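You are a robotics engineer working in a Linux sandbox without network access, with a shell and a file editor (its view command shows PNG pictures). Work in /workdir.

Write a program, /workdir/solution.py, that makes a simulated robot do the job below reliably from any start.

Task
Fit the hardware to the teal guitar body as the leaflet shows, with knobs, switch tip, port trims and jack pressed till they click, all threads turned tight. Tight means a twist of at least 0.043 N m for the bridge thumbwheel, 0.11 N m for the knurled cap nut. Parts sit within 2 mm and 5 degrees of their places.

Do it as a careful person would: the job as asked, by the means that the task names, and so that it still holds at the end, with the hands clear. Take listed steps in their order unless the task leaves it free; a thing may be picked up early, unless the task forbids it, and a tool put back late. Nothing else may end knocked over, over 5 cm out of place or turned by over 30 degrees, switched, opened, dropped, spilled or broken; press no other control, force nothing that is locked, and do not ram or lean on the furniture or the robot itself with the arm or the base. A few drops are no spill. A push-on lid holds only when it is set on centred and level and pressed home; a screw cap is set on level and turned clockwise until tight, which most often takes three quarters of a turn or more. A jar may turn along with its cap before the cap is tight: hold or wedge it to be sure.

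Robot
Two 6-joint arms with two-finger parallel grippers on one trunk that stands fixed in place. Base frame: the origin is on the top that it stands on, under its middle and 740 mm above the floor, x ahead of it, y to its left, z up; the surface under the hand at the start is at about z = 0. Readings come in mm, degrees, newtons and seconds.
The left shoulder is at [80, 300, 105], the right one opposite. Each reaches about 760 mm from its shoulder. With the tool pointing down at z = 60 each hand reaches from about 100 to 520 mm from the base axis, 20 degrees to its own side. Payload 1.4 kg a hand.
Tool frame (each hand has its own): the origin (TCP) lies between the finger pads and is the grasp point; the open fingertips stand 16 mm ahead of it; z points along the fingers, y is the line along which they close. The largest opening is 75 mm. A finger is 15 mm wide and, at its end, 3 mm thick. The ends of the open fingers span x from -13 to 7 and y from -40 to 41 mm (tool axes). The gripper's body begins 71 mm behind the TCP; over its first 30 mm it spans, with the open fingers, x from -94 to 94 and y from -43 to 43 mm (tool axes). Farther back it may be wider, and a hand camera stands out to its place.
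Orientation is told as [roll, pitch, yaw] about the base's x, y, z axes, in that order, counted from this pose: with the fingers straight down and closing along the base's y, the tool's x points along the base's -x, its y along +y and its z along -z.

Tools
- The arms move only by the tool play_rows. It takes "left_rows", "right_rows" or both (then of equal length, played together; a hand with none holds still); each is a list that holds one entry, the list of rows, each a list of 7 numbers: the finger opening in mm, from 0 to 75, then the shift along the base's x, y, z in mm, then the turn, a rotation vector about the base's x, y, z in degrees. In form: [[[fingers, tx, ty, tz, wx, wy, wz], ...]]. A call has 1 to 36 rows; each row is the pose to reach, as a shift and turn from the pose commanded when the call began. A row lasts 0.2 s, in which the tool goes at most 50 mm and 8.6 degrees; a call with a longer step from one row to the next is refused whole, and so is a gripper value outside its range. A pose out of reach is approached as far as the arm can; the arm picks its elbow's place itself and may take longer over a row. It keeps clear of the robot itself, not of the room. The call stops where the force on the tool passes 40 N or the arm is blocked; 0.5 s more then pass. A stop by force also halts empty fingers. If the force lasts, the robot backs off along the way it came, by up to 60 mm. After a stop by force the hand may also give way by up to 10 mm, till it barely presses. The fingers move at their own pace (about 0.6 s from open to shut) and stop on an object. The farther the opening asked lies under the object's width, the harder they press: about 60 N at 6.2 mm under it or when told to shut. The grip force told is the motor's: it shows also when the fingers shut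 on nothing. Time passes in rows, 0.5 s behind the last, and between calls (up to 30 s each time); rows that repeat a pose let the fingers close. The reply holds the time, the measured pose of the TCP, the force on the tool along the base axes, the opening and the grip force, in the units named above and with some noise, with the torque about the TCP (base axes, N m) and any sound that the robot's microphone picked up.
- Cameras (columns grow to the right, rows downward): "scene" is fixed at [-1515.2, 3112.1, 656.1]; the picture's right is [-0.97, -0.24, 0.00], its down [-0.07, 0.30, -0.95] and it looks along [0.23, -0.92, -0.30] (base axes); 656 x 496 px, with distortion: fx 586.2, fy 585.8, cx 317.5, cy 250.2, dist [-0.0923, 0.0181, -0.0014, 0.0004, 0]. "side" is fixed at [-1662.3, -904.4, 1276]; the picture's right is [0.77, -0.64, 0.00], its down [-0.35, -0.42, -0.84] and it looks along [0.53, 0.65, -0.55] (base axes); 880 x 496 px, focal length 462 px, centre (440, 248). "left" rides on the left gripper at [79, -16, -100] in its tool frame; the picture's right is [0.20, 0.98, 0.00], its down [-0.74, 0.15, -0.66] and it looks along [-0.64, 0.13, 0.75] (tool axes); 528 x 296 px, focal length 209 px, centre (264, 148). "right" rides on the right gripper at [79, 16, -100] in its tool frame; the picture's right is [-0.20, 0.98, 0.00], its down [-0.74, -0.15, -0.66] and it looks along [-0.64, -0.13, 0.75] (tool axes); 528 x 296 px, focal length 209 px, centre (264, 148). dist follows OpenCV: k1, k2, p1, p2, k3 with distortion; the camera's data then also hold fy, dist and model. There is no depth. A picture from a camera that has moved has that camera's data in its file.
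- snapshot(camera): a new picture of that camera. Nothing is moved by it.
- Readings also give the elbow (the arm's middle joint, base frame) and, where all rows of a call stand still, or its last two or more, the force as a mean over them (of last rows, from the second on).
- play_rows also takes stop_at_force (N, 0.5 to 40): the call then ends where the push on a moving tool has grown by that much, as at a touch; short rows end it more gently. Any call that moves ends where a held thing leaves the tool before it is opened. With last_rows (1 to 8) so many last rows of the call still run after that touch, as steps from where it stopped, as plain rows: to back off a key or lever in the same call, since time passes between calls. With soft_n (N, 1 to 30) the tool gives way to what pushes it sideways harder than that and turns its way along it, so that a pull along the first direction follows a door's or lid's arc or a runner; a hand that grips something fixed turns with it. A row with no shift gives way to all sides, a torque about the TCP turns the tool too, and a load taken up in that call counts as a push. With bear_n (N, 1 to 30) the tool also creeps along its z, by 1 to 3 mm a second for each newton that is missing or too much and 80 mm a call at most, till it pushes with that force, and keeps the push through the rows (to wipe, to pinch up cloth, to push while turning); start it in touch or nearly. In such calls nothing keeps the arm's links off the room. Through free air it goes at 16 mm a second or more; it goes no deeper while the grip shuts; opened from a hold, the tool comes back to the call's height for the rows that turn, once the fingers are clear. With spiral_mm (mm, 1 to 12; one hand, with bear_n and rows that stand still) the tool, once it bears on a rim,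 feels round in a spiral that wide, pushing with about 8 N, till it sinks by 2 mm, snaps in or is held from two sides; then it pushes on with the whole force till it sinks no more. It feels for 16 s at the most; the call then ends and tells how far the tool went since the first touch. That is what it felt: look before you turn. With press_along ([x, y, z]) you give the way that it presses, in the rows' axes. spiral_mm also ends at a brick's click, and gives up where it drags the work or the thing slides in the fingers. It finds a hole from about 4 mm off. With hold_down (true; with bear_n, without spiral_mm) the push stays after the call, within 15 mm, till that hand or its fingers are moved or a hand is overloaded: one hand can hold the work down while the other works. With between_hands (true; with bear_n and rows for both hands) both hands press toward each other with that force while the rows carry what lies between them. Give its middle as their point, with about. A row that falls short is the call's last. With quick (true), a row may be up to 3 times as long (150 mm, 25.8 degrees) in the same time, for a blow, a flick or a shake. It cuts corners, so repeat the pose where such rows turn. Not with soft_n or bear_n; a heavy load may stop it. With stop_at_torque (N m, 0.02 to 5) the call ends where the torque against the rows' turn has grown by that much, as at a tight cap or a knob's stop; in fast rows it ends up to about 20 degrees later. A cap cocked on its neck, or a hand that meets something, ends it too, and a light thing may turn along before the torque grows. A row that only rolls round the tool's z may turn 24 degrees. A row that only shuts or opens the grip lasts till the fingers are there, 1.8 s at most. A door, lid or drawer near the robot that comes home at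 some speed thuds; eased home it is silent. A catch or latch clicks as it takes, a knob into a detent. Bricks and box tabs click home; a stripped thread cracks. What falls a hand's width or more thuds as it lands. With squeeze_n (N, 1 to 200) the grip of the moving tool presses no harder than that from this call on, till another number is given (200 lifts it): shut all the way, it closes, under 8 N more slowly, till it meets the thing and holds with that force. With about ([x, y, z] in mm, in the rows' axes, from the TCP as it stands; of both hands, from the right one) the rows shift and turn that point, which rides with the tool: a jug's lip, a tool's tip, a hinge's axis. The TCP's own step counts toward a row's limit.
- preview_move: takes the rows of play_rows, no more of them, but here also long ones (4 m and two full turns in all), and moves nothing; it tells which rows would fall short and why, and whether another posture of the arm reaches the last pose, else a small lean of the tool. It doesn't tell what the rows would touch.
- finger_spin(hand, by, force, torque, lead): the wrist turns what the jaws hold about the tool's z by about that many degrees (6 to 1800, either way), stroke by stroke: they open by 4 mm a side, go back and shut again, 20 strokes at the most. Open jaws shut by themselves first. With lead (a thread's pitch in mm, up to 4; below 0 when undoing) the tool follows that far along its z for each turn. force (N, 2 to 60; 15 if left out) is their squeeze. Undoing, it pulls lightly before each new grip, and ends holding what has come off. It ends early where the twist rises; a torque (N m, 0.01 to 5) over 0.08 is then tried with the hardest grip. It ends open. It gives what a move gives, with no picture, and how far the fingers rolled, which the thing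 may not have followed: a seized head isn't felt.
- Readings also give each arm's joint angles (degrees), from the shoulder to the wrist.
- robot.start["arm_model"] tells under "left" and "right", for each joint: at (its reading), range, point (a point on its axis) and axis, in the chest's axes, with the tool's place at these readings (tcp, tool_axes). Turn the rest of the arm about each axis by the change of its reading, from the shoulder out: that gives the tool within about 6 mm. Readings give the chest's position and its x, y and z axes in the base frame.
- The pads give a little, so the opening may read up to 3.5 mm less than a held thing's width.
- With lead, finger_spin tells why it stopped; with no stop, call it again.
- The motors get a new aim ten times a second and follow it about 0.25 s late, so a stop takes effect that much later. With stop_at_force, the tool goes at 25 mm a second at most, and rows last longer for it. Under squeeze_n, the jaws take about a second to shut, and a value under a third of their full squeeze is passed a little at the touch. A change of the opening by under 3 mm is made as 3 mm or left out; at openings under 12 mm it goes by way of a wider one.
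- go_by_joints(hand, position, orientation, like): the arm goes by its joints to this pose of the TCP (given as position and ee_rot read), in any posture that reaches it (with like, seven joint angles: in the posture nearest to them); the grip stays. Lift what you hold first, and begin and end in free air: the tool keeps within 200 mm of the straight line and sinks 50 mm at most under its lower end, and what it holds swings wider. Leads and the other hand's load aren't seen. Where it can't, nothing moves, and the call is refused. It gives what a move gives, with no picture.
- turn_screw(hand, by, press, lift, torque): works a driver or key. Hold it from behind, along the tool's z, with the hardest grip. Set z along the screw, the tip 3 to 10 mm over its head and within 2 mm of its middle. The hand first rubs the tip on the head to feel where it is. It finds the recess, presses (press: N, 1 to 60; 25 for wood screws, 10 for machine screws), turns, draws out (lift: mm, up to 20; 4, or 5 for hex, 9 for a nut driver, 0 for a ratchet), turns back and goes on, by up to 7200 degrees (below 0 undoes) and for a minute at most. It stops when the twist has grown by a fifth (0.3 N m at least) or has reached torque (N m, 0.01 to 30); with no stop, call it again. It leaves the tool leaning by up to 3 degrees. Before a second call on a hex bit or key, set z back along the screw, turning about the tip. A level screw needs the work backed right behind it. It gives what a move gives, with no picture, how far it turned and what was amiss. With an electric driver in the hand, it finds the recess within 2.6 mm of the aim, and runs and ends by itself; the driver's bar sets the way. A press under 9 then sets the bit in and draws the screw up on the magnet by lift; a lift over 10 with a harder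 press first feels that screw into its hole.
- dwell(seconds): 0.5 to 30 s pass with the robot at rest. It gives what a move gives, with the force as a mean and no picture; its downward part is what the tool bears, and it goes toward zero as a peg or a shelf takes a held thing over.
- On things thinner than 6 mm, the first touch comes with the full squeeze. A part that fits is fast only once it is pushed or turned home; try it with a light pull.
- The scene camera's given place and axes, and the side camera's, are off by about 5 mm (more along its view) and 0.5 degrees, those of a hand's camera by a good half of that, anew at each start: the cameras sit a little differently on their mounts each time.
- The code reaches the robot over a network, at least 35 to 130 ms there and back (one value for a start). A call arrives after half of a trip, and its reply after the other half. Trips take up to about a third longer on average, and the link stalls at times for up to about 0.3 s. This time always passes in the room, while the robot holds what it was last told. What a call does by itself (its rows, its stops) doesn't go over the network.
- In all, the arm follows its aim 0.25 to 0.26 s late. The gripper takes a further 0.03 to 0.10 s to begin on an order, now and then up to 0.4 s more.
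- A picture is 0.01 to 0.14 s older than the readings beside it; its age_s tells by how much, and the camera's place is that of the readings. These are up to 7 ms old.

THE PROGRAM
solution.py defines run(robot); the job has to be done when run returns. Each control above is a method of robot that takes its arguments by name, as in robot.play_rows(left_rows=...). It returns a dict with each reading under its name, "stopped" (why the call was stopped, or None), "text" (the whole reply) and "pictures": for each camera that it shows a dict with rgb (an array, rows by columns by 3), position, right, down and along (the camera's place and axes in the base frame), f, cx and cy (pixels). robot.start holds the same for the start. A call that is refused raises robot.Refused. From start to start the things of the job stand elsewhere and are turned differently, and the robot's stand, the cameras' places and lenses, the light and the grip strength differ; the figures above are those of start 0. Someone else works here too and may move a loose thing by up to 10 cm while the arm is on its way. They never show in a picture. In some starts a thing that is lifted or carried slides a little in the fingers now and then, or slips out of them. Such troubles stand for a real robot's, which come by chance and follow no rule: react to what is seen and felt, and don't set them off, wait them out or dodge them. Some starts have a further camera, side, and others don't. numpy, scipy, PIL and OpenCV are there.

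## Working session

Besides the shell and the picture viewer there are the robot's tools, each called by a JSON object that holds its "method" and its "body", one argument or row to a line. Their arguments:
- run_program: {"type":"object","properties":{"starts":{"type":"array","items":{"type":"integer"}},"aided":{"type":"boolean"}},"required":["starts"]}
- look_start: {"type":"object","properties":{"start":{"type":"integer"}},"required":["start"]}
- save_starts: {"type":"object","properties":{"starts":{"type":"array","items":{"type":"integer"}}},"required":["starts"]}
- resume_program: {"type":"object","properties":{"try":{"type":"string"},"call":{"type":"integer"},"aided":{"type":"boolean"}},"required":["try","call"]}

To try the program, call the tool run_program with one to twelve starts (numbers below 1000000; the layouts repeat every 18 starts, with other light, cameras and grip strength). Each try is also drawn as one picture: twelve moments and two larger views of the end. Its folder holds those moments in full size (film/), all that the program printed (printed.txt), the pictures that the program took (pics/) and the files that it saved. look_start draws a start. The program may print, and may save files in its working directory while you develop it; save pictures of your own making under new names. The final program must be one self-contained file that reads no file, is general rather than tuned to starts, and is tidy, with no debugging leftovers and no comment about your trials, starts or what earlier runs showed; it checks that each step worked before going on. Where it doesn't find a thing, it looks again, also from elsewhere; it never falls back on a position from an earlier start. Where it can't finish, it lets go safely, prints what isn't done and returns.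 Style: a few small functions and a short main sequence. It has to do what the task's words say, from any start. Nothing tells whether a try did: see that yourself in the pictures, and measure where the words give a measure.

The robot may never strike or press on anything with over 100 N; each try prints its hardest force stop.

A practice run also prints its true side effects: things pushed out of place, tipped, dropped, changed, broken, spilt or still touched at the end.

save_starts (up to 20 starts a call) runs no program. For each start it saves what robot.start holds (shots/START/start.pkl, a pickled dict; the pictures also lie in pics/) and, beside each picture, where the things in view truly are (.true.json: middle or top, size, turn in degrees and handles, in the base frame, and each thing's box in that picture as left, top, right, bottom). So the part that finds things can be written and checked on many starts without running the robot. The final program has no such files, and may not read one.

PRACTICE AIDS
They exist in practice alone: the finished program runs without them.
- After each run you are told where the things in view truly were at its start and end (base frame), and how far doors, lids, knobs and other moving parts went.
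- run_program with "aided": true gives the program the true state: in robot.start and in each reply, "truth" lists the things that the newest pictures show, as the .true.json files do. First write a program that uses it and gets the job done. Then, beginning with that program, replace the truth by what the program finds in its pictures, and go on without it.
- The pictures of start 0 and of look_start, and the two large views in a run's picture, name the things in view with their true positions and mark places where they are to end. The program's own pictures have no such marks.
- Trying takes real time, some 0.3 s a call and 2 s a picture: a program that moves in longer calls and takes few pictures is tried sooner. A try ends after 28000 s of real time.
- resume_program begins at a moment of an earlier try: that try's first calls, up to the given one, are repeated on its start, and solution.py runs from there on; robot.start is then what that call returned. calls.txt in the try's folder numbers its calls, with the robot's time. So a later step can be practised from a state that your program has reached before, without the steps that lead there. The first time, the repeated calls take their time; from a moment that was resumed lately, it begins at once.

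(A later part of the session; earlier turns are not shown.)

```bash
cd /workdir; cat src/p9_main.py; cat src/p8a_plan.py
```

```text
# ------------------------------------------------------------------------------------ the job

PICKUP_SEATS = [Seat(kind, None, flat(*at, -10, 90), 10, 2.5, Fitting) for kind, at in zip((BLACK, SILVER), CAVITIES)]
PANEL_SEAT = Seat(PANEL, None, flat(*SLOT, -18), 18, 2.5, Fitting)
SEATS = [
    *PICKUP_SEATS,
    *[Seat(RING, seat, flat(z=10), seat.kind.height - 10, 2.5, Fitting) for seat in PICKUP_SEATS],
    Seat(TAILPIECE, None, flat(0, STUDS[0][1], 3.3, 90), 16.7, 2.5, Fitting),
    *[Seat(NUT, None, flat(*at, 11.2), 8.8, 7.4, Thread) for at in STUDS],
    *[Seat(WHEEL, None, flat(*at, 2.2), 17.8, 5.5, Thread) for at in POSTS],
    Seat(BRIDGE, None, flat(0, POSTS[0][1], 7.8, 90), 12.2, 2.5, Fitting),
    PANEL_SEAT,
    Seat(TIP, PANEL_SEAT, flat(*LEVER, 28), 9, 6.3, PushFit),
    *[Seat(KNOB, PANEL_SEAT, flat(*at, 22.3), 12.4, 9.4, PushFit) for at in SHAFTS],
    Seat(JACK, None, flat(*JACK_HOLE, -21), 21, 14, PushFit, 6),
    Seat(LARGE_TRIM, None, flat(*LARGE_PORT, -12), 12, 9, PushFit, 5),
    *[Seat(SMALL_TRIM, None, flat(*at, -12), 12, 9, PushFit, 5) for at in SMALL_PORTS]]


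def run(robot):
    cell, unsure = Cell(robot), []
    try:
        cell.survey()
        gather(cell)
        for seat in SEATS:
            if not fit_part(cell, seat):
                unsure.append(seat.kind.name)
    except Trouble as trouble:
        print(f'Stopped: {trouble}.')
    for arm in cell.arms:
        free_hand(cell, arm)
        with suppress(Trouble):
            cell.park(arm)
    undone = [seat.kind.name for seat in SEATS if seat not in cell.fitted]
    print(f"Not fitted: {', '.join(undone) or 'nothing'}. Fitted but not confirmed: {', '.join(unsure) or 'nothing'}.")


# ------------------------------------------------------------------------------------ planning

TILTS = (0, 7, 14, 21, 28, 34, 39, 43, 47, 50, 54, -10, -20, -28, -35, -41)
SKEWS = (15, -15, 28, -28, 38, -38, 50, -50, 62, -62)   # closing fingers turn a flat-sided part by this much
NO_WAY = 1e6


def turned(T, turns):
    return np.array([T @ flat(yaw=yaw) for yaw in np.arange(turns) * 360 / turns])


def opened(width, by):
    return np.minimum(width + by, 75)


def holds_of(grips, lying=np.eye(4), skew=0):
    """The ways to hold a resting part: its poses in the tool's frame, its widths there, and their costs."""
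    rows = [(inv(aimed(grip.point, grip.heading + skew, tilt) @ flat(-np.clip(tilt / 4, -4, 4.5), 0, -FINGERTIP)) @ lying,
             grip.width, grip.cost) for grip in grips for tilt in TILTS]
    return [np.array(column) for column in zip(*rows)]


def costs_at(arm, terrain, tools, gaps, headroom):
    """How hard it is for an arm to be at each of these poses, and above them, with the fingers at these openings."""
    joints, higher = (arm.gauge.joints_for(flat(z=z) @ tools) for z in (0, headroom))
    room, lean = np.minimum(arm.gauge.room(joints), arm.gauge.room(higher)), 180 - tilt_of(tools)
    fingers, palm, aloof = arm.clearances(terrain, joints, gaps, loaded=False)
    snug = terrain.clearance(carry(tools, finger_points(gaps[-1] + 6)[::2]), Terrain.NARROW) < -1.5
    return (0.3 * lean + 0.02 * lean ** 2 + 70 * ramp(room, 18, 0) ** 2 + 30 * snug + 40 * ramp(palm, 25, 0)
            + 150 * ramp(aloof, 28, -2) ** 2 + sum(80 * np.exp(-(norm(joints - goal) / 20) ** 2) for goal in arm.shunned)
            + NO_WAY * ((room < 1.5) | (fingers < -1.5) | (palm < 3) | (aloof < -2)))


def costs_of(arm, terrain, parts, holds, widths, opens, headroom=12):
    """The costs of having a part at each of these poses in each of these holds, with the fingers opened by so much."""
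    tools = parts[:, None] @ inv(holds)
    costs = np.full(tools.shape[:2], NO_WAY)
    likely = (tilt_of(tools) > 118) & (room_in(solve_joints(inv(arm.gauge.base) @ tools)) > 1)
    for width in set(widths):
        if (index := likely & (widths == width)).any():
            costs[index] = costs_at(arm, terrain, tools[index], opened(width, np.array(opens)), headroom)
    return costs


def slant_of(arm, parts, holds):
    """How flatly the hand's camera looks at a held part: run over drop."""
    rays = (parts[:, None] @ inv(holds) @ arm.gauge.mount - parts[:, None])[..., :3, 3]
    return norm(rays[..., :2]) / np.maximum(rays[..., 2], 20)


def free_spots(cell, terrain, radius):
    """Spots around the body where the bench was seen and nothing stands within a radius, in no order."""
    spots = raised_to(grid(np.arange(60, 500, 36), np.arange(-720, 721, 36)), 0)
    around = raised_to(grid(*[np.linspace(-1, 1, 7)] * 2), 0)
    around = spots[:, None] + around[norm(around) < 1.1] * radius
    seen = cell.scene.bare[tuple(np.int32((around[..., :2] - CORNER) // 10).T)].mean(0) > 0.8
    spots = spots[seen & (terrain.clearance(around, Terrain.WIDE) > -0.5) & (abs(spots[:, 1] - cell.body.pose[1, 3]) + radius < 660)]
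    return spots[np.random.default_rng(0).permutation(len(spots))]


def free_stops(cell, terrain, rest):
    """Poses in which a part could rest on the bench with room for the fingers, in all turns at each spot."""
    spots = free_spots(cell, terrain, rest.kind.radius + 14)[:110]
    return np.reshape([turned(flat(*spot), ROUND) @ rest.pose for spot in spots], (-1, 4, 4))


@dataclass
class Plan:
    """A move of a thing by an arm: the open tool's pose in the thing's frame, the load, and where that goes."""
    cost: float
    arm: Arm
    thing: Thing
    stance: np.ndarray
    gap: float
    load: Load
    target: np.ndarray = None
    direct: bool = False

    def to(self, targets, costs, direct):
        return replace(self, cost=self.cost + costs.min(), target=targets[costs.argmin()], direct=direct)


def plans_to_take(arm, terrain, thing, skews=()):
    """For each hold the easiest way to take a thing in it, as yet with nowhere to go."""
    rest, doubt, options = thing.rest, 200 * ramp(thing.place.merit, 0.3, 0.1), []
    sources = turned(thing.pose @ inv(rest.pose), rest.turns) @ rest.pose
    holds, widths, extras = holds_of(rest.grips, rest.pose)
    for skew in (0, *skews):
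        loose, by = holds_of(rest.grips, rest.pose, skew)[0], 75 if skew else 13
        slewing = 80 + 2 * abs(skew) + 2 * widths * abs(np.tan(np.radians(skew))) if skew else 0
        costs, gaps = costs_of(arm, terrain, sources, loose, widths, [by]) + extras + slewing + doubt, opened(widths, by)
        stances = inv(thing.pose) @ sources[costs.argmin(0)] @ inv(loose)
        options.append([Plan(cost, arm, thing, stance, gap, Load(rest, hold, width))
                        for cost, stance, gap, hold, width in zip(costs.min(0), stances, gaps, holds, widths)])
    return [min(plans, key=lambda plan: plan.cost) for plans in zip(*options)]


def plans_by_stops(cell, terrains, things, puts):
    """Moves to spots from where a part is brought on more easily; puts holds each arm's costs of that for each hold."""
    rest = things[0].rest
    stops, (holds, widths, extras) = free_stops(cell, terrains[cell.arms[0]], rest), holds_of(rest.grips, rest.pose)
    if not len(stops):
        return

    @cache
    def at_stops(arm, index):
        return costs_of(arm, terrains[arm], stops, holds[[index]], widths[[index]], [13])[:, 0]

    onward = np.min([at_stops(arm, index) + extras[index] + costs[index]
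                     for arm, costs in puts.items() for index in np.argsort(costs)[:12]], 0)
    onward = np.tile(onward.reshape(-1, rest.turns, ROUND // rest.turns).min(1), rest.turns).ravel()
    onward += 60 + 25 * ramp(stops[:, 0, 3], 150, 60)
    for arm, terrain in terrains.items():
        for thing in things:
            takes = plans_to_take(arm, terrain, thing, SKEWS * (rest.turns == 2))
            yield from (takes[index].to(stops, at_stops(arm, index) + onward, False)
                        for index in np.argsort([plan.cost for plan in takes])[:16] if takes[index].cost < NO_WAY)


def plan_move(cell, things, goals, headroom, any_grip=False):
    """The easiest move that takes one of these parts, which rest alike, to one of the goals or else on the way there."""
    holds, widths, extras = holds_of(things[0].rest.grips, things[0].rest.pose)
    terrains = {arm: cell.terrain(arm) for arm in cell.arms}
    barred = NO_WAY * (extras >= OFF_CENTRE) * (not any_grip)
    puts = {arm: 1.5 * costs_of(arm, terrains[arm], goals, holds, widths, (4, 9), headroom) + barred
            + 35 * np.maximum(slant_of(arm, goals, holds) - 0.84, 0) for arm in cell.arms}
    plans = [plan.to(goals, costs, True) for arm in cell.arms for thing in things
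             for plan, costs in zip(plans_to_take(arm, terrains[arm], thing), puts[arm].T)]
    if min(plan.cost for plan in plans) > 110:
        plans += plans_by_stops(cell, terrains, things, {arm: costs.min(0) for arm, costs in puts.items()})
    return min(plans, key=lambda plan: plan.cost)


def plan_righting(cell, thing):
    """The move that takes an upset part to just above a free spot, turned as near upright as the hand can."""
    angles = grid(range(0, 360, 30), (-61, -50, -35, -20, 0, 20, 35, 45, 55, 61), (-55, -42, 0, 42, 55))
    turns, heights, plans = np.array([aimed((0, 0, 0), *three) for three in angles]), np.array([17, 23, 29, 36, 44, 54]), []
    for arm in cell.arms:
        terrain = cell.terrain(arm, thing)
        takes, spots = plans_to_take(arm, terrain, thing), free_spots(cell, terrain, thing.kind.radius + 20)
        spots = spots[np.argsort(abs(norm(spots - arm.gauge.shoulder[:3, 3]) - 370) + 0.5 * abs(spots[:, 0] - 300))[:24:3]]
        tools = np.array([[flat(*spot[:2], z) @ turns for z in heights] for spot in spots]).reshape(-1, 4, 4)
        for width in {plan.load.width for plan in takes if len(spots)}:
            costs = costs_of(arm, terrain, tools, np.eye(4)[None], np.array([width]), [13]).reshape(len(spots), len(heights), -1)
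            for plan in [plan for plan in takes if plan.load.width == width]:
                parts = turns @ plan.load.hold
                drops = heights[:, None] + carry(parts, thing.kind.points)[..., 2].min(1)
                total = costs + 8 * tilt_of(parts) + 3 * abs(angles[:, 2]) + 10 * abs(drops) + NO_WAY * (drops < -1)
                plans.append(plan.to(tools[[total.argmin()]] @ plan.load.hold, total.min(keepdims=True), False))
    if not plans:
        raise Trouble('there is no room on the bench')
    return min(plans, key=lambda plan: plan.cost)


def cost_to_take(cell, thing):
    return min(plan.cost for arm in cell.arms for plan in plans_to_take(arm, cell.terrain(arm, thing), thing))


SWEEP, RUN_UP = 80, 22   # how far a held ring sweeps sideways, and how far it first slides in lengthwise


def plan_sweep(cell, thing):
    """The move of a pickup ring to beside a small part, from where its long side can sweep that within reach."""
    terrain, radius, goals = cell.scene.terrain(), thing.kind.radius, []
    for side in (1, -1):
        lane = grid(np.arange(-50 - radius, SWEEP + radius, 5), side * np.arange(12, -80 - RUN_UP, -5), [0])
        goals += [turned(way @ flat(-27 - radius, (-33 - RUN_UP) * side, 3), 2) for way in turned(thing.pose, ROUND)
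                  if carry(way, (SWEEP, 0, 0))[0] > 60
                  and terrain.clearance(carry(way, lane[norm(lane) > radius + 6]), Terrain.NARROW) > -1
                  and cost_to_take(cell, *things_at(thing.rest, way @ flat(SWEEP - 4))) < 150]
    plan = goals and plan_move(cell, cell.scene.loose(RING), np.concatenate(goals), 25, any_grip=True)
    if not plan or plan.cost >= NO_WAY:
        raise Trouble(f'a {thing.kind.name} is out of reach')
    return plan


def plan_shove(cell, thing):
    """The arm, the pose of its shut fingers and the shift that best push a hemmed-in part into the open."""
    holds, widths, _ = holds_of([Grip((0, 0, 2), heading, 0) for heading in range(0, 360, 30)])
    before, level, options = {arm: cell.terrain(arm) for arm in cell.arms}, thing.place.pose, [(NO_WAY,)]
    cell.scene.remove([thing])
    after = {arm: cell.terrain(arm) for arm in cell.arms}
    for way in turned(level, ROUND):
        outline = raised_to(carry(inv(way) @ thing.pose, thing.kind.points)[:, :2], 1)
        back = outline[outline[:, 0] < outline[:, 0].min() + 1.5].mean(0)
        for length in (30, 55, 80):
            lane = 0.85 * outline[::3] + grid(np.arange(10, length + 1, 5), [0], [0])[:, None]
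            if after[cell.arms[0]].clearance(carry(way, lane), Terrain.NARROW).min() < 0:
                break
            tips = np.array([way @ flat(back[0] - 10 + along, back[1]) for along in np.linspace(0, length + 6, 5)])
            onward = min(cost_to_take(cell, *things_at(thing.rest, pose(length * way[:3, 0]) @ level)), 400) + length
            for arm in cell.arms:
                costs = np.maximum(costs_of(arm, before[arm], tips[:1], holds, widths, [0]),
                                   costs_of(arm, after[arm], tips, holds, widths, [0])).max(0)
                options.append((costs.min() + onward, arm, tips[0] @ inv(holds[costs.argmin()]), (length + 6) * way[:3, 0]))
    cell.scene.things.append(thing)
    cost, *shove = min(options, key=lambda option: option[0])
    note('SHOVE', thing.kind.name, cost, shove[2:])  # dev
    if cost >= NO_WAY:
        raise Trouble(f'the {thing.kind.name} is out of reach')
    return shove


def plan_aside(cell, arm):
    """A near pose on the bench in which the held part can be put down."""
    terrain = cell.terrain(arm)
    stops = free_stops(cell, terrain, arm.load.rest)
    if not len(stops):
        raise Trouble('there is no room on the bench')
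    costs = costs_of(arm, terrain, stops, arm.load.hold[None], np.array([arm.load.width]), [13])[:, 0]
    return stops[np.argmin(costs + 0.1 * norm(stops[:, :3, 3] - arm.part[:3, 3]) + 60 * ramp(stops[:, 0, 3], 220, 120))]


STRIDE = 4   # degrees between neighbouring stances


def stances(cell, T, grip, by):
    """For each arm and tilt: the tool's poses for a grip, clockwise round the upright axis of T, and their costs."""
    holds, widths, _ = holds_of([grip])
    parts = turned(T, 360 // STRIDE)[::-1]
    for arm in cell.arms:
        costs = costs_of(arm, cell.terrain(arm), parts, holds, widths, [by])
        yield from ((arm, parts @ inv(hold), column) for hold, column in zip(holds, costs.T))


def plan_tap(cell, top):
    """The arm and the tool's pose with which the shut fingers best press on a point."""
    arm, tools, costs = min(stances(cell, top, Grip((0, 0, 1), 0, 0), 0), key=lambda stance: stance[2].min())
    if costs.min() >= NO_WAY:
        raise Trouble('there is no room to press')
    return arm, tools[costs.argmin()]


def plan_stroke(cell, thing):
    """The arm and the row of tool poses that make the longest easy stroke on a nut."""
    runs = []
    for arm, tools, costs in stances(cell, thing.pose, thing.kind.grips[0], 9):
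        for first in range(len(costs)):
            index = np.arange(first, first + 200 // STRIDE) % len(costs)
            index = index[:np.argmax(np.r_[costs[index], NO_WAY] > 150)]
            runs.append((np.sum(1 / (1 + costs[index] / 60)), arm, tools[index]))
    _, arm, tools = max(runs, key=lambda run: run[0])
    if len(tools) < 5:
        raise Trouble(f'there is no room to turn the {thing.kind.name}')
    return arm, tools
```

```bash
cd /workdir; kill 15262; diff <(head -79 tmp/h_old.txt | cut -c1-150) <(cut -c1-150 tmp/h_new.txt) | head -5; grep -n "FLIPPED\|LYING" src/p*.py; sed -n 1,214p src/p2_shapes.py
```

```text
1,40c1,40
< 73 102 black pic z50 T0 | 3 ['[0, 0, 0] t0 r0 m0.85'] 1.3s
< 73 173 silver pi z34 T53 | 7 ['XX[-5, 24, 18] t128 r90 m0.39'] 1.3s
< 73 316 pickup ri z4 T0 | 1 ['[0, 0, 0] t0 r0 m0.33'] 0.3s
< 73 386 tailpiece z6 T180 | 3 ['[-1, 0, 0] t180 r180 m0.85'] 0.9s
src/p2_shapes.py:167:LYING_JACK = Rest(JACK, flat(z=9.7) @ pose(turn=(0, 80.5, 0)) @ flat(z=-15), 1,
src/p2_shapes.py:170:LYING_TIP = replace(overturned(TIP, 90, 1, ((-2, 0, 10), 0, 10)), look=None)
src/p2_shapes.py:171:FLIPPED = {**{kind: overturned(kind, 180, 2, ((0, 0, 10), 0, 70)) for kind in (BLACK, SILVER)},
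src/p2_shapes.py:176:    *UPRIGHTS.values(), LYING_JACK, LYING_TIP, *FLIPPED.values(),
src/p8b_skills.py:106:    right, wrong = [UPRIGHTS[kind], FLIPPED[kind]][::1 if upright else -1]
src/p8b_skills.py:122:    if thing.kind in cell.fallen and thing.kind in FLIPPED:


# ------------------------------------------------------------------------------------ shapes

# An edge's tone: how its inside differs from its outside in log brightness, redness and blueness,
# on the bench and on the teal lacquer.
ANY, LIGHT, DARK, GOLD, WARM, COOL = range(6)
TONES = np.array([[(0, 0, 0), (1, -0.5, 0.5), (-1, -1, 1), (0, 0.3, -0.7), (0, 0.7, 0), (0.3, -1, 1)],
                  [(0, 0, 0), (0.6, 0.7, 0), (-0.6, 0.7, 0), (0, 0.5, -0.5), (0, 0.7, 0), (0.2, 0.8, 0)]])
GLARE = np.array([0.3, -0.6, 0])


@dataclass
class Piece:
    """A convex solid or a flat mark. Its outline in a picture is an edge, unless tone is None."""
    points: np.ndarray
    tone: int
    solid: bool = True


def block(x, y, half_x, half_y, corner, profile, tone):
    """A box with round corners; profile lists heights, or (height, inset) pairs."""
    rings, arc = [], np.linspace(0, 90, 4 if corner < 4 else 8)
    angles = np.radians(np.concatenate([arc + 90 * k for k in range(4)]))
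    signs = np.repeat([(1, 1), (-1, 1), (-1, -1), (1, -1)], len(arc), axis=0)
    for level in profile:
        z, inset = level if isinstance(level, tuple) else (level, 0)
        ring = ((x, y) + signs * (half_x - corner, half_y - corner)
                + (corner - inset) * np.c_[np.cos(angles), np.sin(angles)])
        rings.append(np.c_[ring, np.full(len(ring), z)])
    return Piece(np.vstack(rings), tone, len(profile) > 1)


def drum(x, y, radius, profile, tone):
    return block(x, y, radius, radius, radius, profile, tone)


def shiny(piece):
    """A solid whose sides look like what is around it, so that only its top face makes an edge."""
    return [Piece(piece.points[piece.points[:, 2] == piece.points[:, 2].max()], piece.tone, False), Piece(piece.points, None)]


def poles(z, tone):
    return [drum(x, y, 2.4, [z], tone) for x, y in grid([-9.5, 9.5], range(-25, 26, 10))]


def trim(radius):
    return [drum(0, 0, radius, [(12, 1.2), 13.3, 13.9, (15, 1)], GOLD), drum(0, 0, radius - 3.2, [(0, 1), 1.5, 12], GOLD),
            drum(0, 0, radius - 5.8, [15], DARK)]


def sunk(shape, level):
    """What shows of a shape that is sunk into a surface at this height."""
    return [Piece(np.maximum(piece.points, (-999, -999, level)), piece.tone, piece.solid)
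            for piece in shape if piece.points[:, 2].max() > level]


@dataclass
class Grip:
    """Where the fingertips go on a part at rest, and how wide it is there; heading 0 closes along y."""
    point: tuple
    heading: float
    width: float
    cost: float = 0


@dataclass(eq=False)
class Kind:
    """A sort of thing. It looks the same in so many turns about its z axis."""
    name: str
    shape: list
    turns: int
    grips: list = field(default_factory=list)

    def __post_init__(self):
        self.points = np.vstack([piece.points for piece in self.shape])
        self.height, self.radius = self.points[:, 2].max(), norm(self.points[:, :2]).max()


def end_grips(y, z, width):
    return [Grip((0, end, z), 90, width, OFF_CENTRE) for end in (y, -y)]


ROUND = 24
OFF_CENTRE = 120   # the cost of a grip that only serves to bring a part nearer
BODY_TOP = 38
CAVITIES = [(0, 0), (0, -84)]
SLOT, JACK_HOLE = (-95.1, 48), (-137.1, 63)
LARGE_PORT, SMALL_PORTS = (108.1, 26), [(116.1, 65.1), (93.1, -18)]
POSTS, STUDS = [(37, 45), (-37, 45)], [(42, 100), (-42, 100)]
SHAFTS, LEVER = [(0, y) for y in (63.4, 32.4, 1.4, -29.6)], (0, -63.5)
OUTLINE = np.array([(129, -182), (110, -195), (-31, -183), (-98, -137), (-151, 6), (-160, 47), (-160, 74),
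                    (-153, 103), (-138, 130), (-116, 151), (-92, 163), (-56, 171), (38, 172), (114, 154),
                    (140, 138), (157, 119), (172, 85), (173, 45), (135, -167)])

BODY = Kind('guitar body', [
    *[block(*at, 35.7, 20, 3, [0], WARM) for at in CAVITIES], block(*SLOT, 12.8, 75.6, 5, [0], WARM),
    *[drum(*at, 12.3, [0], WARM) for at in SMALL_PORTS], drum(*LARGE_PORT, 16.3, [0], WARM),
    drum(*JACK_HOLE, 7.6, [0], ANY),
    *[drum(*at, 6.1, [0, 2.2], WARM) for at in POSTS], *[drum(*at, 2.1, [2.2, 20], None) for at in POSTS],
    *[drum(*at, 7.1, [0, 3.3], WARM) for at in STUDS], *[drum(*at, 3, [3.3, 20], None) for at in STUDS],
    Piece(np.array([(*at, z) for at in OUTLINE for z in (-BODY_TOP, -0.1)]), None)], 1)
BOARD = Kind('peg board', [*shiny(block(0, 0, 20, 125, 1, [0, 14], GOLD)), drum(0, 100, 7.5, [14], DARK),
                           *[drum(0, y, 3, [14, 25], None) for y in range(-100, 100, 40)]], 1)
GROUNDS = {BODY: (BODY_TOP, OUTLINE), BOARD: (14, grid((-20, 20), (-125, 125)))}   # the tops that a part may fall on
PICKUP_GRIPS = [Grip((0, 0, 14), 90, 38), Grip((0, 0, 14), 0, 70, 60), *end_grips(14, 14, 38)]
BLACK = Kind('black pickup', [block(0, 0, 19, 34.8, 6, [2, 22.8], DARK), block(0, 0, 19, 35, 1, [0, 2], None),
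                              *poles(23.1, LIGHT)], 2, PICKUP_GRIPS)
SILVER = Kind('silver pickup', [*shiny(block(0, 0, 19.1, 35, 4.3, [0, 21.8], LIGHT)), *poles(22, DARK)], 2, PICKUP_GRIPS)
RING = Kind('pickup ring', [block(0, 0, 23, 45.5, 3.3, [7.8], LIGHT), block(0, 0, 19.55, 35.35, 2, [7.8], DARK),
                            *[block(x, 0, 1.7, 43, 1, [0, 7.8], None) for x in (21.3, -21.3)],
                            *[block(0, y, 22, 5.1, 1, [0, 7.8], None) for y in (40.4, -40.4)]], 2,
            [Grip((0, 0, 2), 90, 46), *end_grips(34, 2, 46),
             *[Grip((x, 40.4, 3), heading, 10, OFF_CENTRE) for x, heading in ((0, 0), (0, 180), (11, 0), (-11, 180))]])
TAILPIECE = Kind('tailpiece', [*shiny(block(0, 0, 9, 51, 9, [0, 8], COOL)), block(0, 0, 7.5, 30.5, 1.5, [8, 10.5, (12, 1.4)], None),
                               *[drum(0, y, 3.3, [8], DARK) for y in (42, -42)]], 2,
                 [Grip((0, 0, 2), 90, 18), *end_grips(22, 2, 18)])
BRIDGE = Kind('bridge', [*[block(0, 0, 6.5, 43.5, 6.5, levels, GOLD) for levels in ([8], [0, 8])],
                         block(0, 0, 3, 29, 1, [8, 12], None), *[drum(0, y, 2.2, [8], DARK) for y in (37, -37)]], 2,
              [Grip((0, 0, 2), 90, 13), *end_grips(24, 2, 13)])
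PANEL = Kind('control panel', [
    *shiny(block(0, 0, 17.5, 88, 17.5, [18, 20], COOL)),
    *[drum(*at, 11.8, [0, 18], None) for at in SHAFTS], block(*LEVER, 9, 11, 1, [0, 18], None),
    *[drum(*at, 2.9, [22.5, 33.5, (34.7, 1.2)], GOLD) for at in SHAFTS], *[drum(*at, 5.7, [20, 22.5], DARK) for at in SHAFTS],
    drum(*LEVER, 7.8, [20, 23], DARK), drum(*LEVER, 4.5, [23, 26], ANY), drum(*LEVER, 1.7, [26, 37], None)], 1,
    [Grip((*at, 24), heading, 6, OFF_CENTRE * (at != SHAFTS[2])) for at in SHAFTS[1:] for heading in range(0, 360, 30)])
KNOB = Kind('knob', [drum(0, 0, 9.45, [0, 14.4, (17, 1.2), (17.8, 2.4)], DARK)], ROUND, [Grip((0, 0, 6), 0, 19)])
NUT = Kind('cap nut', [drum(0, 0, 8, [0, 11.7, (13.8, 1)], ANY), drum(0, 0, 7, [13.8], ANY)], ROUND, [Grip((0, 0, 6), 0, 16)])
WHEEL = Kind('thumbwheel', [drum(0, 0, 8.8, [0, 5.5], GOLD), drum(0, 0, 2.7, [5.5], DARK), drum(0, 0, 8.8, [5.5], GOLD)], ROUND,
             [Grip((0, 0, 1), 0, 18)])
TIP = Kind('switch tip', [drum(0, 0, 4.9, [(0, 0.7), 9.6, 13.4, (16.3, 1.2), (17.1, 2.4)], GOLD),
                          drum(0, 0, 1.9, [0, 0.1], DARK)], ROUND, [Grip((0, 0, 4), 0, 10)])
JACK = Kind('jack', [drum(0, 0, 7.3, [(0, 0.8), 1.5, 21], ANY), drum(0, 0, 11, [21, 23.5], ANY),
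                     drum(0, 0, 7.5, [23.5, 29.5], ANY), drum(0, 0, 2.9, [29.5], DARK)], ROUND, [Grip((0, 0, 18), 0, 22)])
LARGE_TRIM = Kind('large port trim', trim(19.5), ROUND, [Grip((0, 0, 9), 0, 39)])
SMALL_TRIM = Kind('small port trim', trim(15.5), ROUND, [Grip((0, 0, 9), 0, 31)])
PEGS = [(kind, flat(0, y, 20)) for kind, y in zip((WHEEL, WHEEL, NUT, NUT, TIP), range(-100, 100, 40))]
COLOURS = {BOARD: (0.45, 0.24, -0.38), BLACK: (-0.42, 0.04, -0.04), SILVER: (0.35, 0.06, -0.07), RING: (0.2, 0.15, -0.2),
           TAILPIECE: (0.33, 0.05, -0.08), BRIDGE: (0.34, 0.17, -0.5), PANEL: (0.33, 0.04, -0.07), KNOB: (-0.6, 0.11, -0.08),
           NUT: (0.15, 0.1, -0.1), WHEEL: (0.4, 0.2, -0.5), TIP: (0.2, 0.43, -0.75), JACK: (0.1, 0.09, -0.09),
           LARGE_TRIM: (0, 0.15, -0.38), SMALL_TRIM: (0, 0.15, -0.38)}
STOCK = {BOARD: 1, BLACK: 1, SILVER: 1, RING: 2, TAILPIECE: 1, BRIDGE: 1, PANEL: 1, KNOB: 4, JACK: 1,
         LARGE_TRIM: 1, SMALL_TRIM: 2}


@dataclass(eq=False)
class Rest:
    """A way in which a kind of thing lies, with the grips that it then offers; an overturned one has its own look."""
    kind: Kind
    pose: np.ndarray
    turns: int
    grips: list
    look: list = None


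def overturned(kind, roll, turns, *girths):
    """The rest of a part that has rolled about its y axis; a girth gives a point of it, a heading and its width there."""
    points = carry(pose(turn=(0, roll, 0)), kind.points)
    T = pose((-(points[:, 0].min() + points[:, 0].max()) / 2, 0, -points[:, 2].min()), (0, roll, 0))
    solids = [Piece(carry(T, piece.points).round(2), piece.tone or ANY) for piece in kind.shape if piece.solid]
    look = [piece for solid in solids for piece in (shiny(solid) if kind in (SILVER, TAILPIECE) else [solid])]
    grips = [Grip(carry(T, point) - (0, 0, 4), heading + turn, width) for point, heading, width in girths for turn in (0, 180)]
    return Rest(kind, T, turns, grips, look)


UPRIGHTS = {kind: Rest(kind, np.eye(4), kind.turns, kind.grips) for kind in (*STOCK, NUT, WHEEL, TIP)}
LYING_JACK = Rest(JACK, flat(z=9.7) @ pose(turn=(0, 80.5, 0)) @ flat(z=-15), 1,
                  [*[Grip((7.2, 0, 5.5), heading, 22) for heading in (0, 180)],
                   *[Grip((0, 0, 3), heading, 31, OFF_CENTRE) for heading in (90, 270)]])
LYING_TIP = replace(overturned(TIP, 90, 1, ((-2, 0, 10), 0, 10)), look=None)
FLIPPED = {**{kind: overturned(kind, 180, 2, ((0, 0, 10), 0, 70)) for kind in (BLACK, SILVER)},
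           **{kind: overturned(kind, 180, 2, *[((0, y, 4.5), 90, kind.grips[0].width) for y in (0, 20, -20)])
              for kind in (TAILPIECE, BRIDGE)},
           NUT: overturned(NUT, 180, ROUND, ((0, 0, 5), 0, 16))}
RESTS = [
    *UPRIGHTS.values(), LYING_JACK, LYING_TIP, *FLIPPED.values(),
    *[overturned(kind, 90, 1, ((0, 0, 11), 0, 70), ((-5, 0, 11), 90, 22)) for kind in (BLACK, SILVER)],
    *[overturned(kind, 90, 1, *[((0, y, 6), 90, 12) for y in (0, 20, -20)]) for kind in (TAILPIECE, BRIDGE)],
    *[overturned(kind, 90, 1, ((0, 0, kind.height / 2), 0, kind.grips[0].width)) for kind in (NUT, KNOB)],
    *[overturned(PANEL, roll, 1, *[((*at, 30), 0, 6) for at in SHAFTS[1:]]) for roll in (71, -71)],
    *[overturned(kind, 73, 1, ((0, 0, 13.5), 0, 2 * kind.radius)) for kind in (LARGE_TRIM, SMALL_TRIM)],
    *[overturned(kind, 180, ROUND, ((0, 0, 4), 0, 2 * kind.radius - 6.4)) for kind in (LARGE_TRIM, SMALL_TRIM)]]

# A finger in sections across z; each has its corners on the camera's side and on the far side.
FINGER = np.array([[(5.9, 0, 14.3), (5.9, 3, 14.3), (-6.3, 0, 14.3), (-6.3, 3, 14.3)],
                   [(5.8, 0, -11.2), (5.8, 7.3, -11.2), (-27.4, 0.6, -11.2), (-27.4, 7.3, -11.2)],
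                   [(5.8, 3.1, -55), (5.8, 25.5, -55), (-69.6, 3.9, -55), (-69.6, 15, -55)]])
FINGERTIP = 16


def hand_shape(gap):
    """The fingers and the palm, as the hand's camera sees them."""
    finger, root = FINGER + (0, gap / 2, 0), grid([-70, 8], gap / 2 + np.array([3, 29]), [-53, -75])
    return [*[Piece(np.vstack(finger[k:k + 2]) * (1, side, 1), DARK) for side in (1, -1) for k in (0, 1)],
            *[Piece(root * (1, side, 1), None) for side in (1, -1)], Piece(grid([-94, -3], [-62, 62], [-85, -61]), None)]


@cache
def finger_points(*gaps):
    """Points all over the fingers, at each of these openings."""
    points = []
    for z in (FINGERTIP, 12, 8, 4, 0, -5, -10, -15, -21, -27, -34, -41, -48, -55):
        near, far = np.transpose([np.interp(-z, -FINGER[:, 0, 2], c) for c in FINGER.reshape(3, 12).T]).reshape(2, 2, 3)
        points.append(np.linspace(near, far, 5).reshape(-1, 3) * (1, 1, 0) + (0, 0, z))
    return np.vstack([(np.vstack(points) + (0, gap / 2, 0)) * (1, side, 1) for gap in gaps for side in (1, -1)])


@cache
def palm_points(side):
    """Points all over the gripper's body and its camera, which sits to one side."""
    across = side + np.linspace(-22, 22, 4)
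    return np.vstack([grid(np.linspace(-94, 10, 7), np.linspace(-45, 45, 7), [-65, -100]),
                      grid([30, 55], across, [-100]), grid([80, 98], across, [-86]), grid([113], across, [-103, -125]),
                      grid([-80, -44, -8], [-35, 0, 35], [-130, -165, -200])])
```

```bash
cd /workdir; cat src/p5_scene.py
```

```text
# ------------------------------------------------------------------------------------ the bench

CORNER, EXTENT = np.array([-300, -1150]), np.array([1250, 2300])
FREE_RADIUS = 440
SIGHT = 500  # how far off a part can be made out
SURE = 0.7   # the share of its edges that proves a thing
FIXTURES = [drum(0, 0, 55, [0, 60], None), drum(0, 0, 32, [0, 800], None),
            *[piece for y in (300, -300) for piece in (block(60, y, 40, 105, 5, [0, 58], None),
                                                       drum(60, y, 55, [0, 165], None))]]


def cells(size):
    """The middles of the bench's cells of this size, as rows along x."""
    return (CORNER + size * (grid(*map(np.arange, EXTENT // size)) + 0.5)).reshape(*EXTENT // size, 2)


def disc(radius):
    return cv2.getStructuringElement(cv2.MORPH_ELLIPSE, (2 * radius + 1,) * 2)


class Terrain:
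    """The heights of everything on the bench, with three widths of margin around it."""
    NARROW, WIDE, VERY_WIDE = range(3)

    def __init__(self, walls, solids):
        heights = np.kron(walls, np.ones((5, 5), np.float32))
        for points in sorted(solids, key=lambda points: points[:, 2].max()):
            paint(heights, (points[:, 1::-1] - CORNER[::-1]) / 2, float(points[:, 2].max()))
        heights = np.maximum(heights, np.kron(walls, np.ones((5, 5), np.float32)))
        self.maps = [cv2.dilate(heights, disc(radius)) for radius in (1, 4, 20)]

    def clearance(self, points, margin):
        """How high the lowest of each set of points is above what lies under it."""
        index = np.clip((points[..., :2] - CORNER) // 2, 0, EXTENT // 2 - 1).astype(int)
        return (points[..., 2] - self.maps[margin][index[..., 0], index[..., 1]]).min(-1)


@dataclass(eq=False)
class Thing:
    """Something on the bench. Things that ride on one another share a place; loose parts have a rest.

    A part is upset when it lies on the body, aslant or overturned.
    """
    kind: Kind
    place: Place
    offset: np.ndarray
    rest: Rest = None
    shape: list = None
    upset: bool = False

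    @property
    def pose(self):
        return self.place.pose @ self.offset

    @property
    def model(self):
        if self.rest and self.rest.look:
            return self.rest.look, self.pose @ inv(self.rest.pose)
        return self.shape or self.kind.shape, self.pose


def clash(first, second):
    """Whether two things would stand on much the same ground, so that one of them is mistaken."""
    hulls = [hull_of(carry(thing.pose, thing.kind.points)[:, :2]) for thing in (first, second)]
    return (cv2.intersectConvexConvex(*hulls)[0] > 0.3 * min(map(cv2.contourArea, hulls))
            or first.kind is second.kind and norm(step_to(first.pose, second.pose)[:2]) < 18)


def model_of(things):
    return [thing.model for thing in sorted(things, key=lambda thing: thing.kind is BODY or -thing.pose[2, 3] - thing.kind.height)]


def things_at(rest, level):
    """The thing that rests at a level pose, and what it carries."""
    place = Place(level)
    riders = [Thing(kind, place, offset, UPRIGHTS[kind]) for kind, offset in PEGS if rest.kind is BOARD]
    return [Thing(rest.kind, place, rest.pose, rest, upset=bool(rest.look) or level[2, 3] > 1), *riders]


def match_model(view, model, frame, doubt, reach=10):
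    """Finds a model near where it is expected, given the doubt about the camera's pose."""
    distance, angle = 3 * doubt
    start = slide(view, model, frame[:3, 3], int(min(reach + view.f * np.radians(angle), 36)))
    lever = distance + np.radians(angle) * norm(frame[:3, 3] - view.camera[:3, 3])
    spread = 10 + lever, 10 + lever, 1 + lever, 0.3 + angle, 0.3 + angle, 3 + angle
    return fit(view, model, frame, spread, (10, 7, 5, 3, 2, 1.5) if angle > 1.5 else (4, 3, 2, 1.5, 1.5), start)


def best_covers(view, evidence, middle, patches, turns=1):
    """Level poses near a point in which flat patches, each with a weight and margin, cover the most evidence.

    The first three may lie in one place, the other two lie elsewhere.
    """
    pixels = view.project(middle + raised_to(grid(*[np.arange(-360, 361, 4)] * 2), 0))
    image = np.where(view.shows(pixels), view.at(evidence, pixels), 0).astype(np.float32).reshape(181, 181)
    half = min(int(max(norm(points[:, :2]).max() for points, *_ in patches) / 4) + 5, 50)
    patterns = np.zeros((len(range(0, 360 // turns, 6)), 2 * half + 1, 2 * half + 1), np.float32)
    for k, pattern in enumerate(patterns):
        for points, *how in patches:
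            paint(pattern, carry(flat(yaw=6 * k), points)[:, 1::-1] / 4 + half + 0.5, *how)
    scores = np.array([cv2.matchTemplate(image, pattern, cv2.TM_CCORR) for pattern in patterns])
    for count in range(5):
        k, *at = np.unravel_index(scores.argmax(), scores.shape)
        if scores.max() > 1 or not count:
            yield flat(*middle + (*4 * (np.array(at) + half - 90), 0), 6 * k)
        scores[(slice(None) if count == 2 else k, *[slice(max(index - 9, 0), index + 10) for index in at])] = -np.inf


def seek_body(view, model, doubt):
    """Finds the guitar body anywhere in a picture, by what breaks its lacquer; gives its pose and the match."""
    teal = view.teal() & (view.hidden == 0)
    if teal.sum() < 1500:
        return np.eye(4), Match(np.eye(4))
    middle = view.on_level(np.median(np.argwhere(teal), 0)[::-1], BODY_TOP)
    patches = [(carry(T, piece.points), 0.3 if piece is BODY.shape[-1] else -1) for shape, T in model[::-1] for piece in shape[::-1]]
    return max(((T, match_model(view, moved(T, model), T, np.maximum(doubt, (1, 0.6))))
                for T in best_covers(view, 2 * teal - 1, middle, patches)),
               key=lambda found: found[1].support * min(found[1].count, 300))


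def seated(kind, T):
    """What shows of a part in a pose on or in the body."""
    return sunk(kind.shape, BODY_TOP - T[2, 3]) if T[2, 3] < BODY_TOP else kind.shape


def blobs(view, known):
    """The outlines of the whole, unexplained patches on the bench top; no part is green."""
    green = cv2.dilate(np.uint8(cv2.GaussianBlur(view.colour[..., 1], (0, 0), 1) < -0.22), disc(3))
    odd = cv2.morphologyEx(np.uint8(~view.bare) & ~green & ~view.shadow(known, 2), cv2.MORPH_CLOSE, disc(1))
    by_bench = cv2.dilate(np.uint8(view.bare), disc(2))
    for outline in cv2.findContours(odd & ~view.hidden, cv2.RETR_EXTERNAL, cv2.CHAIN_APPROX_NONE)[0]:
        pixels = outline[:, 0] + 0.5
        if (cv2.contourArea(outline) > 25 and view.at(by_bench, pixels).mean() > 0.25
                and view.shows(pixels[:, None] + grid((-1, 1), (-1, 1)), 1).all()):
            yield hull_of((pixels[:, None] + grid((-0.2, 0.2), (-0.2, 0.2))).reshape(-1, 2))


def middle_of(hull):
    moments = cv2.moments(hull)
    return np.array([moments['m10'], moments['m01']]) / moments['m00']


def cover_with(view, hull, rest):
    """Lays a resting thing over a patch in all its turns; gives the overlaps and level poses, best first."""
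    points = np.vstack([carry(thing.offset, thing.kind.points) for thing in things_at(rest, np.eye(4))])
    z, area, trials = points[:, 2].max() / 2, cv2.contourArea(hull), []
    middle = view.on_level(middle_of(hull), z)
    for yaw in np.arange(0, 360 / rest.turns, 5) if rest.turns < ROUND else [0]:
        level = flat(*middle[:2], 0, yaw)
        for _ in range(2):
            outline = hull_of(view.project(carry(level, points)))
            if not 0.4 < cv2.contourArea(outline) / area < 2.5:
                break
            level = pose(middle - view.on_level(middle_of(outline), z)) @ level
        else:
            common = cv2.intersectConvexConvex(outline, hull)[0]
            trials.append((common / (area + cv2.contourArea(outline) - common), level))
    return sorted(trials, key=lambda trial: -trial[0])


def identify(view, hull, rests):
    """The things that a patch shows, or none."""
    best, found = 0.3, []
    if norm(view.on_level(middle_of(hull), 10) - view.camera[:3, 3]) > SIGHT - 20:
        return found
    patch = np.zeros_like(view.hidden)
    paint(patch, hull, 1)
    colour, glare = view.colour[patch > 0].mean(0), (view.rgb[patch > 0, 1] > 235).mean()
    for rest in rests:
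        likeness = np.exp(-0.5 * norm((colour - COLOURS[rest.kind]) / (0.6, 0.2, 0.22 + glare)) ** 4)
        for overlap, level in cover_with(view, hull, rest)[:1] if likeness > best else []:
            for turn in (0, 180)[:(overlap > 0.5) * (1 + (rest.turns == 1))]:
                things = things_at(rest, level @ flat(yaw=turn))
                model = model_of(things)
                start = slide(view, model, level[:3, 3], 2 + int(np.sqrt(cv2.contourArea(hull)) * (1 - overlap)))
                match = fit(view, model, level, (9, 9, 0.01, 0.01, 0.01, 6), (4, 3, 2, 1.5), start)
                note('cand', rest.kind.name, rest.turns, level[:2, 3], overlap, match.support, match.count, likeness, colour)  # dev
                if likeness * overlap * match.support > best:
                    best, found = likeness * overlap * match.support, things_at(rest, match.move @ things[0].place.pose)
                    found[0].place.merit = best
    return found


class Scene:
    """What is known of the bench: the things on it, and where its top is bare."""

    def __init__(self, gauges):
        self.gauges, self.things, self.empty_pegs = gauges, [], []
        self.bare = np.zeros(EXTENT // 10, bool)

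    def find(self, kind):
        return [thing for thing in self.things if thing.kind is kind]

    def loose(self, kind):
        return [thing for thing in self.find(kind) if thing.rest]

    def remove(self, things):
        self.things = [thing for thing in self.things if thing not in things]

    def take(self, thing):
        """Notes that a thing was picked up."""
        self.remove([thing])
        self.empty_pegs += [peg[1, 3] for _, peg in PEGS if np.array_equal(peg, thing.offset)]

    def lacking(self, kind):
        return len(self.find(kind)) < STOCK.get(kind, sum(rider is kind for rider, _ in PEGS))

    def group(self, place):
        return [thing for thing in self.things if thing.place is place]

    def without(self, view, place):
        """A view that leaves out all but what is at a place, and the ground under it."""
        under = [kind for kind, (top, _) in GROUNDS.items() if abs(top - place.first[2, 3]) < 11]
        return view.behind(model_of(thing for thing in self.things if thing.place is not place and thing.kind not in under))

    def sight(self, arm, view, place, level, match, seen):
        """Takes in that a picture shows a place at match.move @ level; only a clear sighting proves that it has moved far."""
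        level = match.move @ level
        sighting = arm.joints, arm.ways, inv(level) @ view.camera, arm.gauge.weight(match)
        surprise, group = arm.gauge.surprise((place, *sighting)), self.group(place)
        note('sight', group[-1].kind.name, match.support, match.count, surprise, step_to(place.pose, level))  # dev
        if surprise > 6:
            if match.support < (SURE * (norm(step_to(place.pose, level)[:2]) > 12) if group[0].rest else 0.55):
                return
            place = Place(flat(*level[:2, 3], place.first[2, 3], yaw_of(level)))
            for thing in group:
                thing.place = place
        arm.gauge.sightings.append((place, *sighting))
        place.merit, seen[place] = max(place.merit, 0.3), match.support

    def check_place(self, arm, view, place, seen):
        """Looks for the things of a place near where they are expected."""
        model, own, loose = model_of(self.group(place)), self.without(view, place), self.group(place)[0].rest
        farthest, fewest = (SIGHT, 20) if loose else (650, 150)
        if norm(place.pose[:3, 3] - view.camera[:3, 3]) < farthest and len(own.edges(model)[0]) >= fewest:
            match = match_model(own, model, place.pose, arm.gauge.camera_doubt(arm.joints))
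            faint = loose and match.support > 0.3 and view.stands_out(moved(match.move, model), view.bare) > 0.6
            if (match.support > 0.45 or faint) and match.count >= fewest:
                self.sight(arm, view, place, place.pose, match, seen)
            else:  # dev
                note('unmatched', self.group(place)[-1].kind.name, match.support, match.count, view.stands_out(moved(match.move, model), view.bare))  # dev

    def check_body(self, arm, view, seen):
        """Looks for the body where it is expected, then all over the picture."""
        model = [(BODY.shape, np.eye(4))]
        for body in self.find(BODY):
            self.check_place(arm, view, body.place, seen)
            model = moved(inv(body.pose), model_of(self.group(body.place)))
        if not seen:
            level, match = seek_body(view, model, arm.gauge.camera_doubt(arm.joints))
            if match.support > 0.55 and match.count > 220:
                self.things = self.things or [Thing(BODY, Place(level), np.eye(4))]
                self.sight(arm, view, self.find(BODY)[0].place, level, match, seen)

    def refine(self, arm, view, rounds=1):
        adjust(self.gauges, rounds)
        view.camera = arm.camera

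    def update(self, arm, view):
        """Learns all that a picture shows, and refines the gauges by it; gives how well each place shows."""
        seen = {}
        self.check_body(arm, view, seen)
        self.refine(arm, view, 2)
        if arm.gauge.camera_doubt(arm.joints)[1] < 0.75:
            for place in dict.fromkeys(thing.place for thing in self.things if thing.rest):
                self.check_place(arm, view, place, seen)
            self.refine(arm, view)
            self.forget(view, seen)
            self.discover(arm, view, seen)
            self.refine(arm, view)
            self.map_bare(view)
        return seen

    def forget(self, view, seen):
        """Doubts, and in the end forgets, the things in whose place a picture shows the bare bench."""
        for thing in [thing for thing in self.things if thing.rest and thing.place not in seen]:
            covered = view.shadow(model_of([thing]), 0) > 0
            if covered.sum() > 60 and view.shows(view.project(carry(thing.pose, thing.kind.points))).all():
                thing.place.merit *= 0.25 if view.bare[covered].mean() > 0.8 else 1
                if view.bare[covered].mean() > 0.8: note('gone', thing.kind.name, thing.pose[:2, 3], thing.place.merit)  # dev
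        self.remove([thing for thing in self.things if thing.place.merit < 0.07])

    def admit(self, arm, view, things, seen):
        """Takes in newly identified things, unless something surer is known to lie there."""
        place = things[0].place
        match = match_model(view, model_of(things), place.pose, arm.gauge.camera_doubt(arm.joints), 1)
        rivals = [thing for thing in self.things if thing.rest and clash(thing, things[0])]
        if match.support < 0.33 or any(seen.get(rival.place, 0) > match.support - 0.07 for rival in rivals):
            return
        for rival in rivals:
            rival.place.merit *= 0.9
        if all(rival.place.merit < place.merit or self.group(rival.place)[0].rest is things[0].rest for rival in rivals):
            note('new', things[0].kind.name, place.pose[:2, 3], yaw_of(place.pose), place.merit)  # dev
            self.remove([thing for rival in rivals for thing in self.group(rival.place)])
            self.things += things[:1] + [rider for rider in things[1:] if rider.offset[1, 3] not in self.empty_pegs]
            self.sight(arm, view, place, place.pose, match, seen)

    def discover(self, arm, view, seen):
        """Takes in what is new in a picture."""
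        known = model_of(thing for thing in self.things if seen.get(thing.place, 0) >= SURE or not thing.rest or thing.upset)
        rests = [rest for rest in RESTS if not rest.look and (rest.kind in STOCK or self.find(BOARD) and self.lacking(rest.kind))]
        for hull in blobs(view, known):
            self.bare &= norm(cells(10) - view.on_level(middle_of(hull), 0)[:2]) >= 16 * (cv2.contourArea(hull) > 60)
            if things := identify(view, hull, rests):
                self.admit(arm, view, things, seen)

    def map_bare(self, view):
        """The bench counts as bare where a picture shows it, and right around the known things."""
        points, known = raised_to(cells(10), 0), [(FIXTURES, np.eye(4)), *model_of(self.things)]
        pixels, depths, beside = view.project(points), view.depth(points), np.zeros(self.bare.shape, np.uint8)
        for solid in solids_of(known):
            paint(beside, (solid[:, 1::-1] - CORNER[::-1]) / 10, 1, 3)
        shown, explained = (view.at(cv2.erode(np.uint8(mask), disc(1)), pixels) > 0
                            for mask in (view.bare, view.bare | view.shadow(known, 3)))
        self.bare |= (shown | explained & (beside > 0)) & view.shows(pixels) & (depths > 50) & (depths < 650)

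    def islands(self):
        """The patches that were never seen bare, short of those too large for a part."""
        _, labels, sizes, _ = cv2.connectedComponentsWithStats(cv2.morphologyEx(
            (~self.bare).astype(np.uint8), cv2.MORPH_OPEN, np.ones((2, 2))), connectivity=4)
        return [cells(10)[labels == k] for k in range(1, len(sizes)) if max(sizes[k, 2:4]) < 34]

    def terrain(self, others=(), but=None):
        """Where the top was never seen bare, out of the arms' free ground, something tall is assumed; past its rim, a wall."""
        near = np.min([norm(cells(10) - shoulder[:2, 3]) for shoulder in SHOULDERS.values()], 0) < FREE_RADIUS
        unknown = cv2.medianBlur(np.uint8(~self.bare & ~near), 5)
        bench = np.zeros_like(unknown)
        paint(bench, np.argwhere(unknown == 0)[:, ::-1] + 0.5, 1)
        walls = np.minimum(90 + 20 * cv2.distanceTransform(unknown, cv2.DIST_L2, 3), 300)
        walls += np.minimum(60 * cv2.distanceTransform(1 - bench, cv2.DIST_L2, 3), 600)
        things = model_of(thing for thing in self.things if thing is not but)
        return Terrain(unknown * walls, [*solids_of([(FIXTURES, np.eye(4)), *things]), *others])


class Hunt:
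    """The search for a part that fell near a pose: the best guesses from each picture are tried on all of them.

    It may lie in any rest on the bench, the body or the board, flat or aslant, or in one of some seats in the body's frame.
    """
    FLAT, ASLANT, SEATED = np.array([(6, 6, 0.01, 0.01, 0.01, 6), (6, 6, 5, 10, 10, 6), (0.7, 0.7, 4, 1, 1, 1)])

    def __init__(self, scene, kind, where, seats):
        self.kind, self.where, self.seats, self.body = kind, where, seats, scene.find(BODY)[0]
        self.known, self.boards = list(scene.things), scene.find(BOARD)
        self.grounds = {top: raised_to(carry(ground.pose, raised_to(outline, 0))[:, :2], top)
                        for ground in (self.body, *self.boards) for top, outline in [GROUNDS[ground.kind]]}
        self.pictures, self.guesses, self.best, self.merit = [], [], None, 0

    def covers(self, view, rest, evidence, top):
        """Things of a rest on a ground of this height that would cover the most evidence."""
        solids, half = solids_of([(self.kind.shape, rest.pose)]), carry(rest.pose, self.kind.points)[:, 2].max() / 2
        patches = [*[(points, -0.3, 3) for points in solids], *[(points, 1) for points in solids]]
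        for T in best_covers(view, evidence, np.r_[self.where[:2, 3], top + half], patches, rest.turns):
            if top == max(z * within(hull_of(outline[:, :2]), T[None, :2, 3], 0)[0] for z, outline in self.grounds.items()):
                for level in [flat(z=-half) @ T @ flat(yaw=yaw) for yaw in (0, 180)[:1 + (rest.turns == 1)]]:
                    yield from things_at(rest, slide(view, model_of(things_at(rest, level)), T[:3, 3], 12) @ level)

    def evidence_on(self, view, evidence):
        """The evidence for each ground; on the bench, what is too wide for any part is none."""
        shares = {top: np.zeros_like(view.hidden) for top in self.grounds}
        for top, outline in self.grounds.items():
            paint(shares[top], view.project(outline), 1, 12)
        width = int(np.clip(30 * view.f / view.camera[2, 3], 15, 40))
        foreign = ~view.bare & ~np.any(list(shares.values()), 0)
        shares[0] = 1 - cv2.morphologyEx(np.uint8(foreign), cv2.MORPH_OPEN, disc(width))
        return {top: evidence * share for top, share in shares.items()}

    def fitted(self, view, explained, guess, spread, reaches=(3, 2, 1.5)):
        """How well a picture bears a guess out, and that guess moved to where it fits best."""
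        match = fit(view, [guess.model], pose(guess.pose[:3, 3]), spread, reaches)
        T = match.move @ guess.pose
        place = Place(flat(*T[:2, 3], guess.place.first[2, 3], yaw_of(T @ inv(guess.rest.pose))))
        guess = replace(guess, place=place, offset=inv(place.pose) @ T)
        points = carry(T, self.kind.points)
        shown = view.shows(view.project(points)).mean() * ramp(points[:, 2].min(), -7, -3)
        ample = ramp(match.count, 0, min(70, 8 * self.kind.radius))
        return match.support * ramp(view.stands_out([guess.model], explained), 0, 0.6) * ample * shown, guess

    def judged(self, guess, spread, trust):
        """The merit of a guess in its three best pictures, once all of them have refined it."""
        for picture in self.pictures:
            merit, refined = self.fitted(*picture, guess, spread / 3, (5, 3, 2, 1.5))
            guess = refined if merit > 0.3 else guess
        merits = sorted(self.fitted(*picture, guess, (0.7, 0.7, 0.3, 0.3, 0.3, 0.5))[0] for picture in self.pictures)
        note('judged', self.kind.name, tilt_of(guess.rest.pose), trust, guess.pose[:3, 3], tilt_of(guess.pose), merits, trust * sum(merits[-3:]) / 3)  # dev
        return trust * sum(merits[-3:]) / 3, guess, spread, trust

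    def add(self, view):
        on_body, on_board = (view.shadow(model_of(grounds), 0) > 0 for grounds in ([self.body], self.boards))
        plain = view.teal() | view.bare & ~on_body
        others = view.shadow(model_of(thing for thing in self.known if thing.kind not in GROUNDS), 1) > 0
        explained = plain | view.wood() & on_body | view.pine() & on_board | others
        self.pictures.append((view, explained))
        fresh = [(Thing(self.kind, self.body.place, T, UPRIGHTS[self.kind], seated(self.kind, self.body.pose @ T), True), self.SEATED, 1.1)
                 for T in self.seats]
        for top, evidence in self.evidence_on(view, 1.0 * ~explained - plain).items():
            for guess in [guess for rest in RESTS if rest.kind is self.kind for guess in self.covers(view, rest, evidence, top)]:
                trust = 0.9 if guess.rest.look else 1
                fresh += [(guess, self.FLAT, trust), (replace(guess, upset=True), self.ASLANT, 0.88 * trust)]
        fresh = [(*self.fitted(view, explained, guess, spread, (7, 5, 4, 3, 2, 1.5)), spread, trust) for guess, spread, trust in fresh]
        fresh.sort(key=lambda guess: -guess[0] * guess[3])
        self.guesses = sorted((self.judged(*guess[1:]) for guess in self.guesses[:6] + fresh[:8]), key=lambda guess: -guess[0])
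        self.merit, self.best = self.guesses[0][:2] if self.guesses else (0, None)
```

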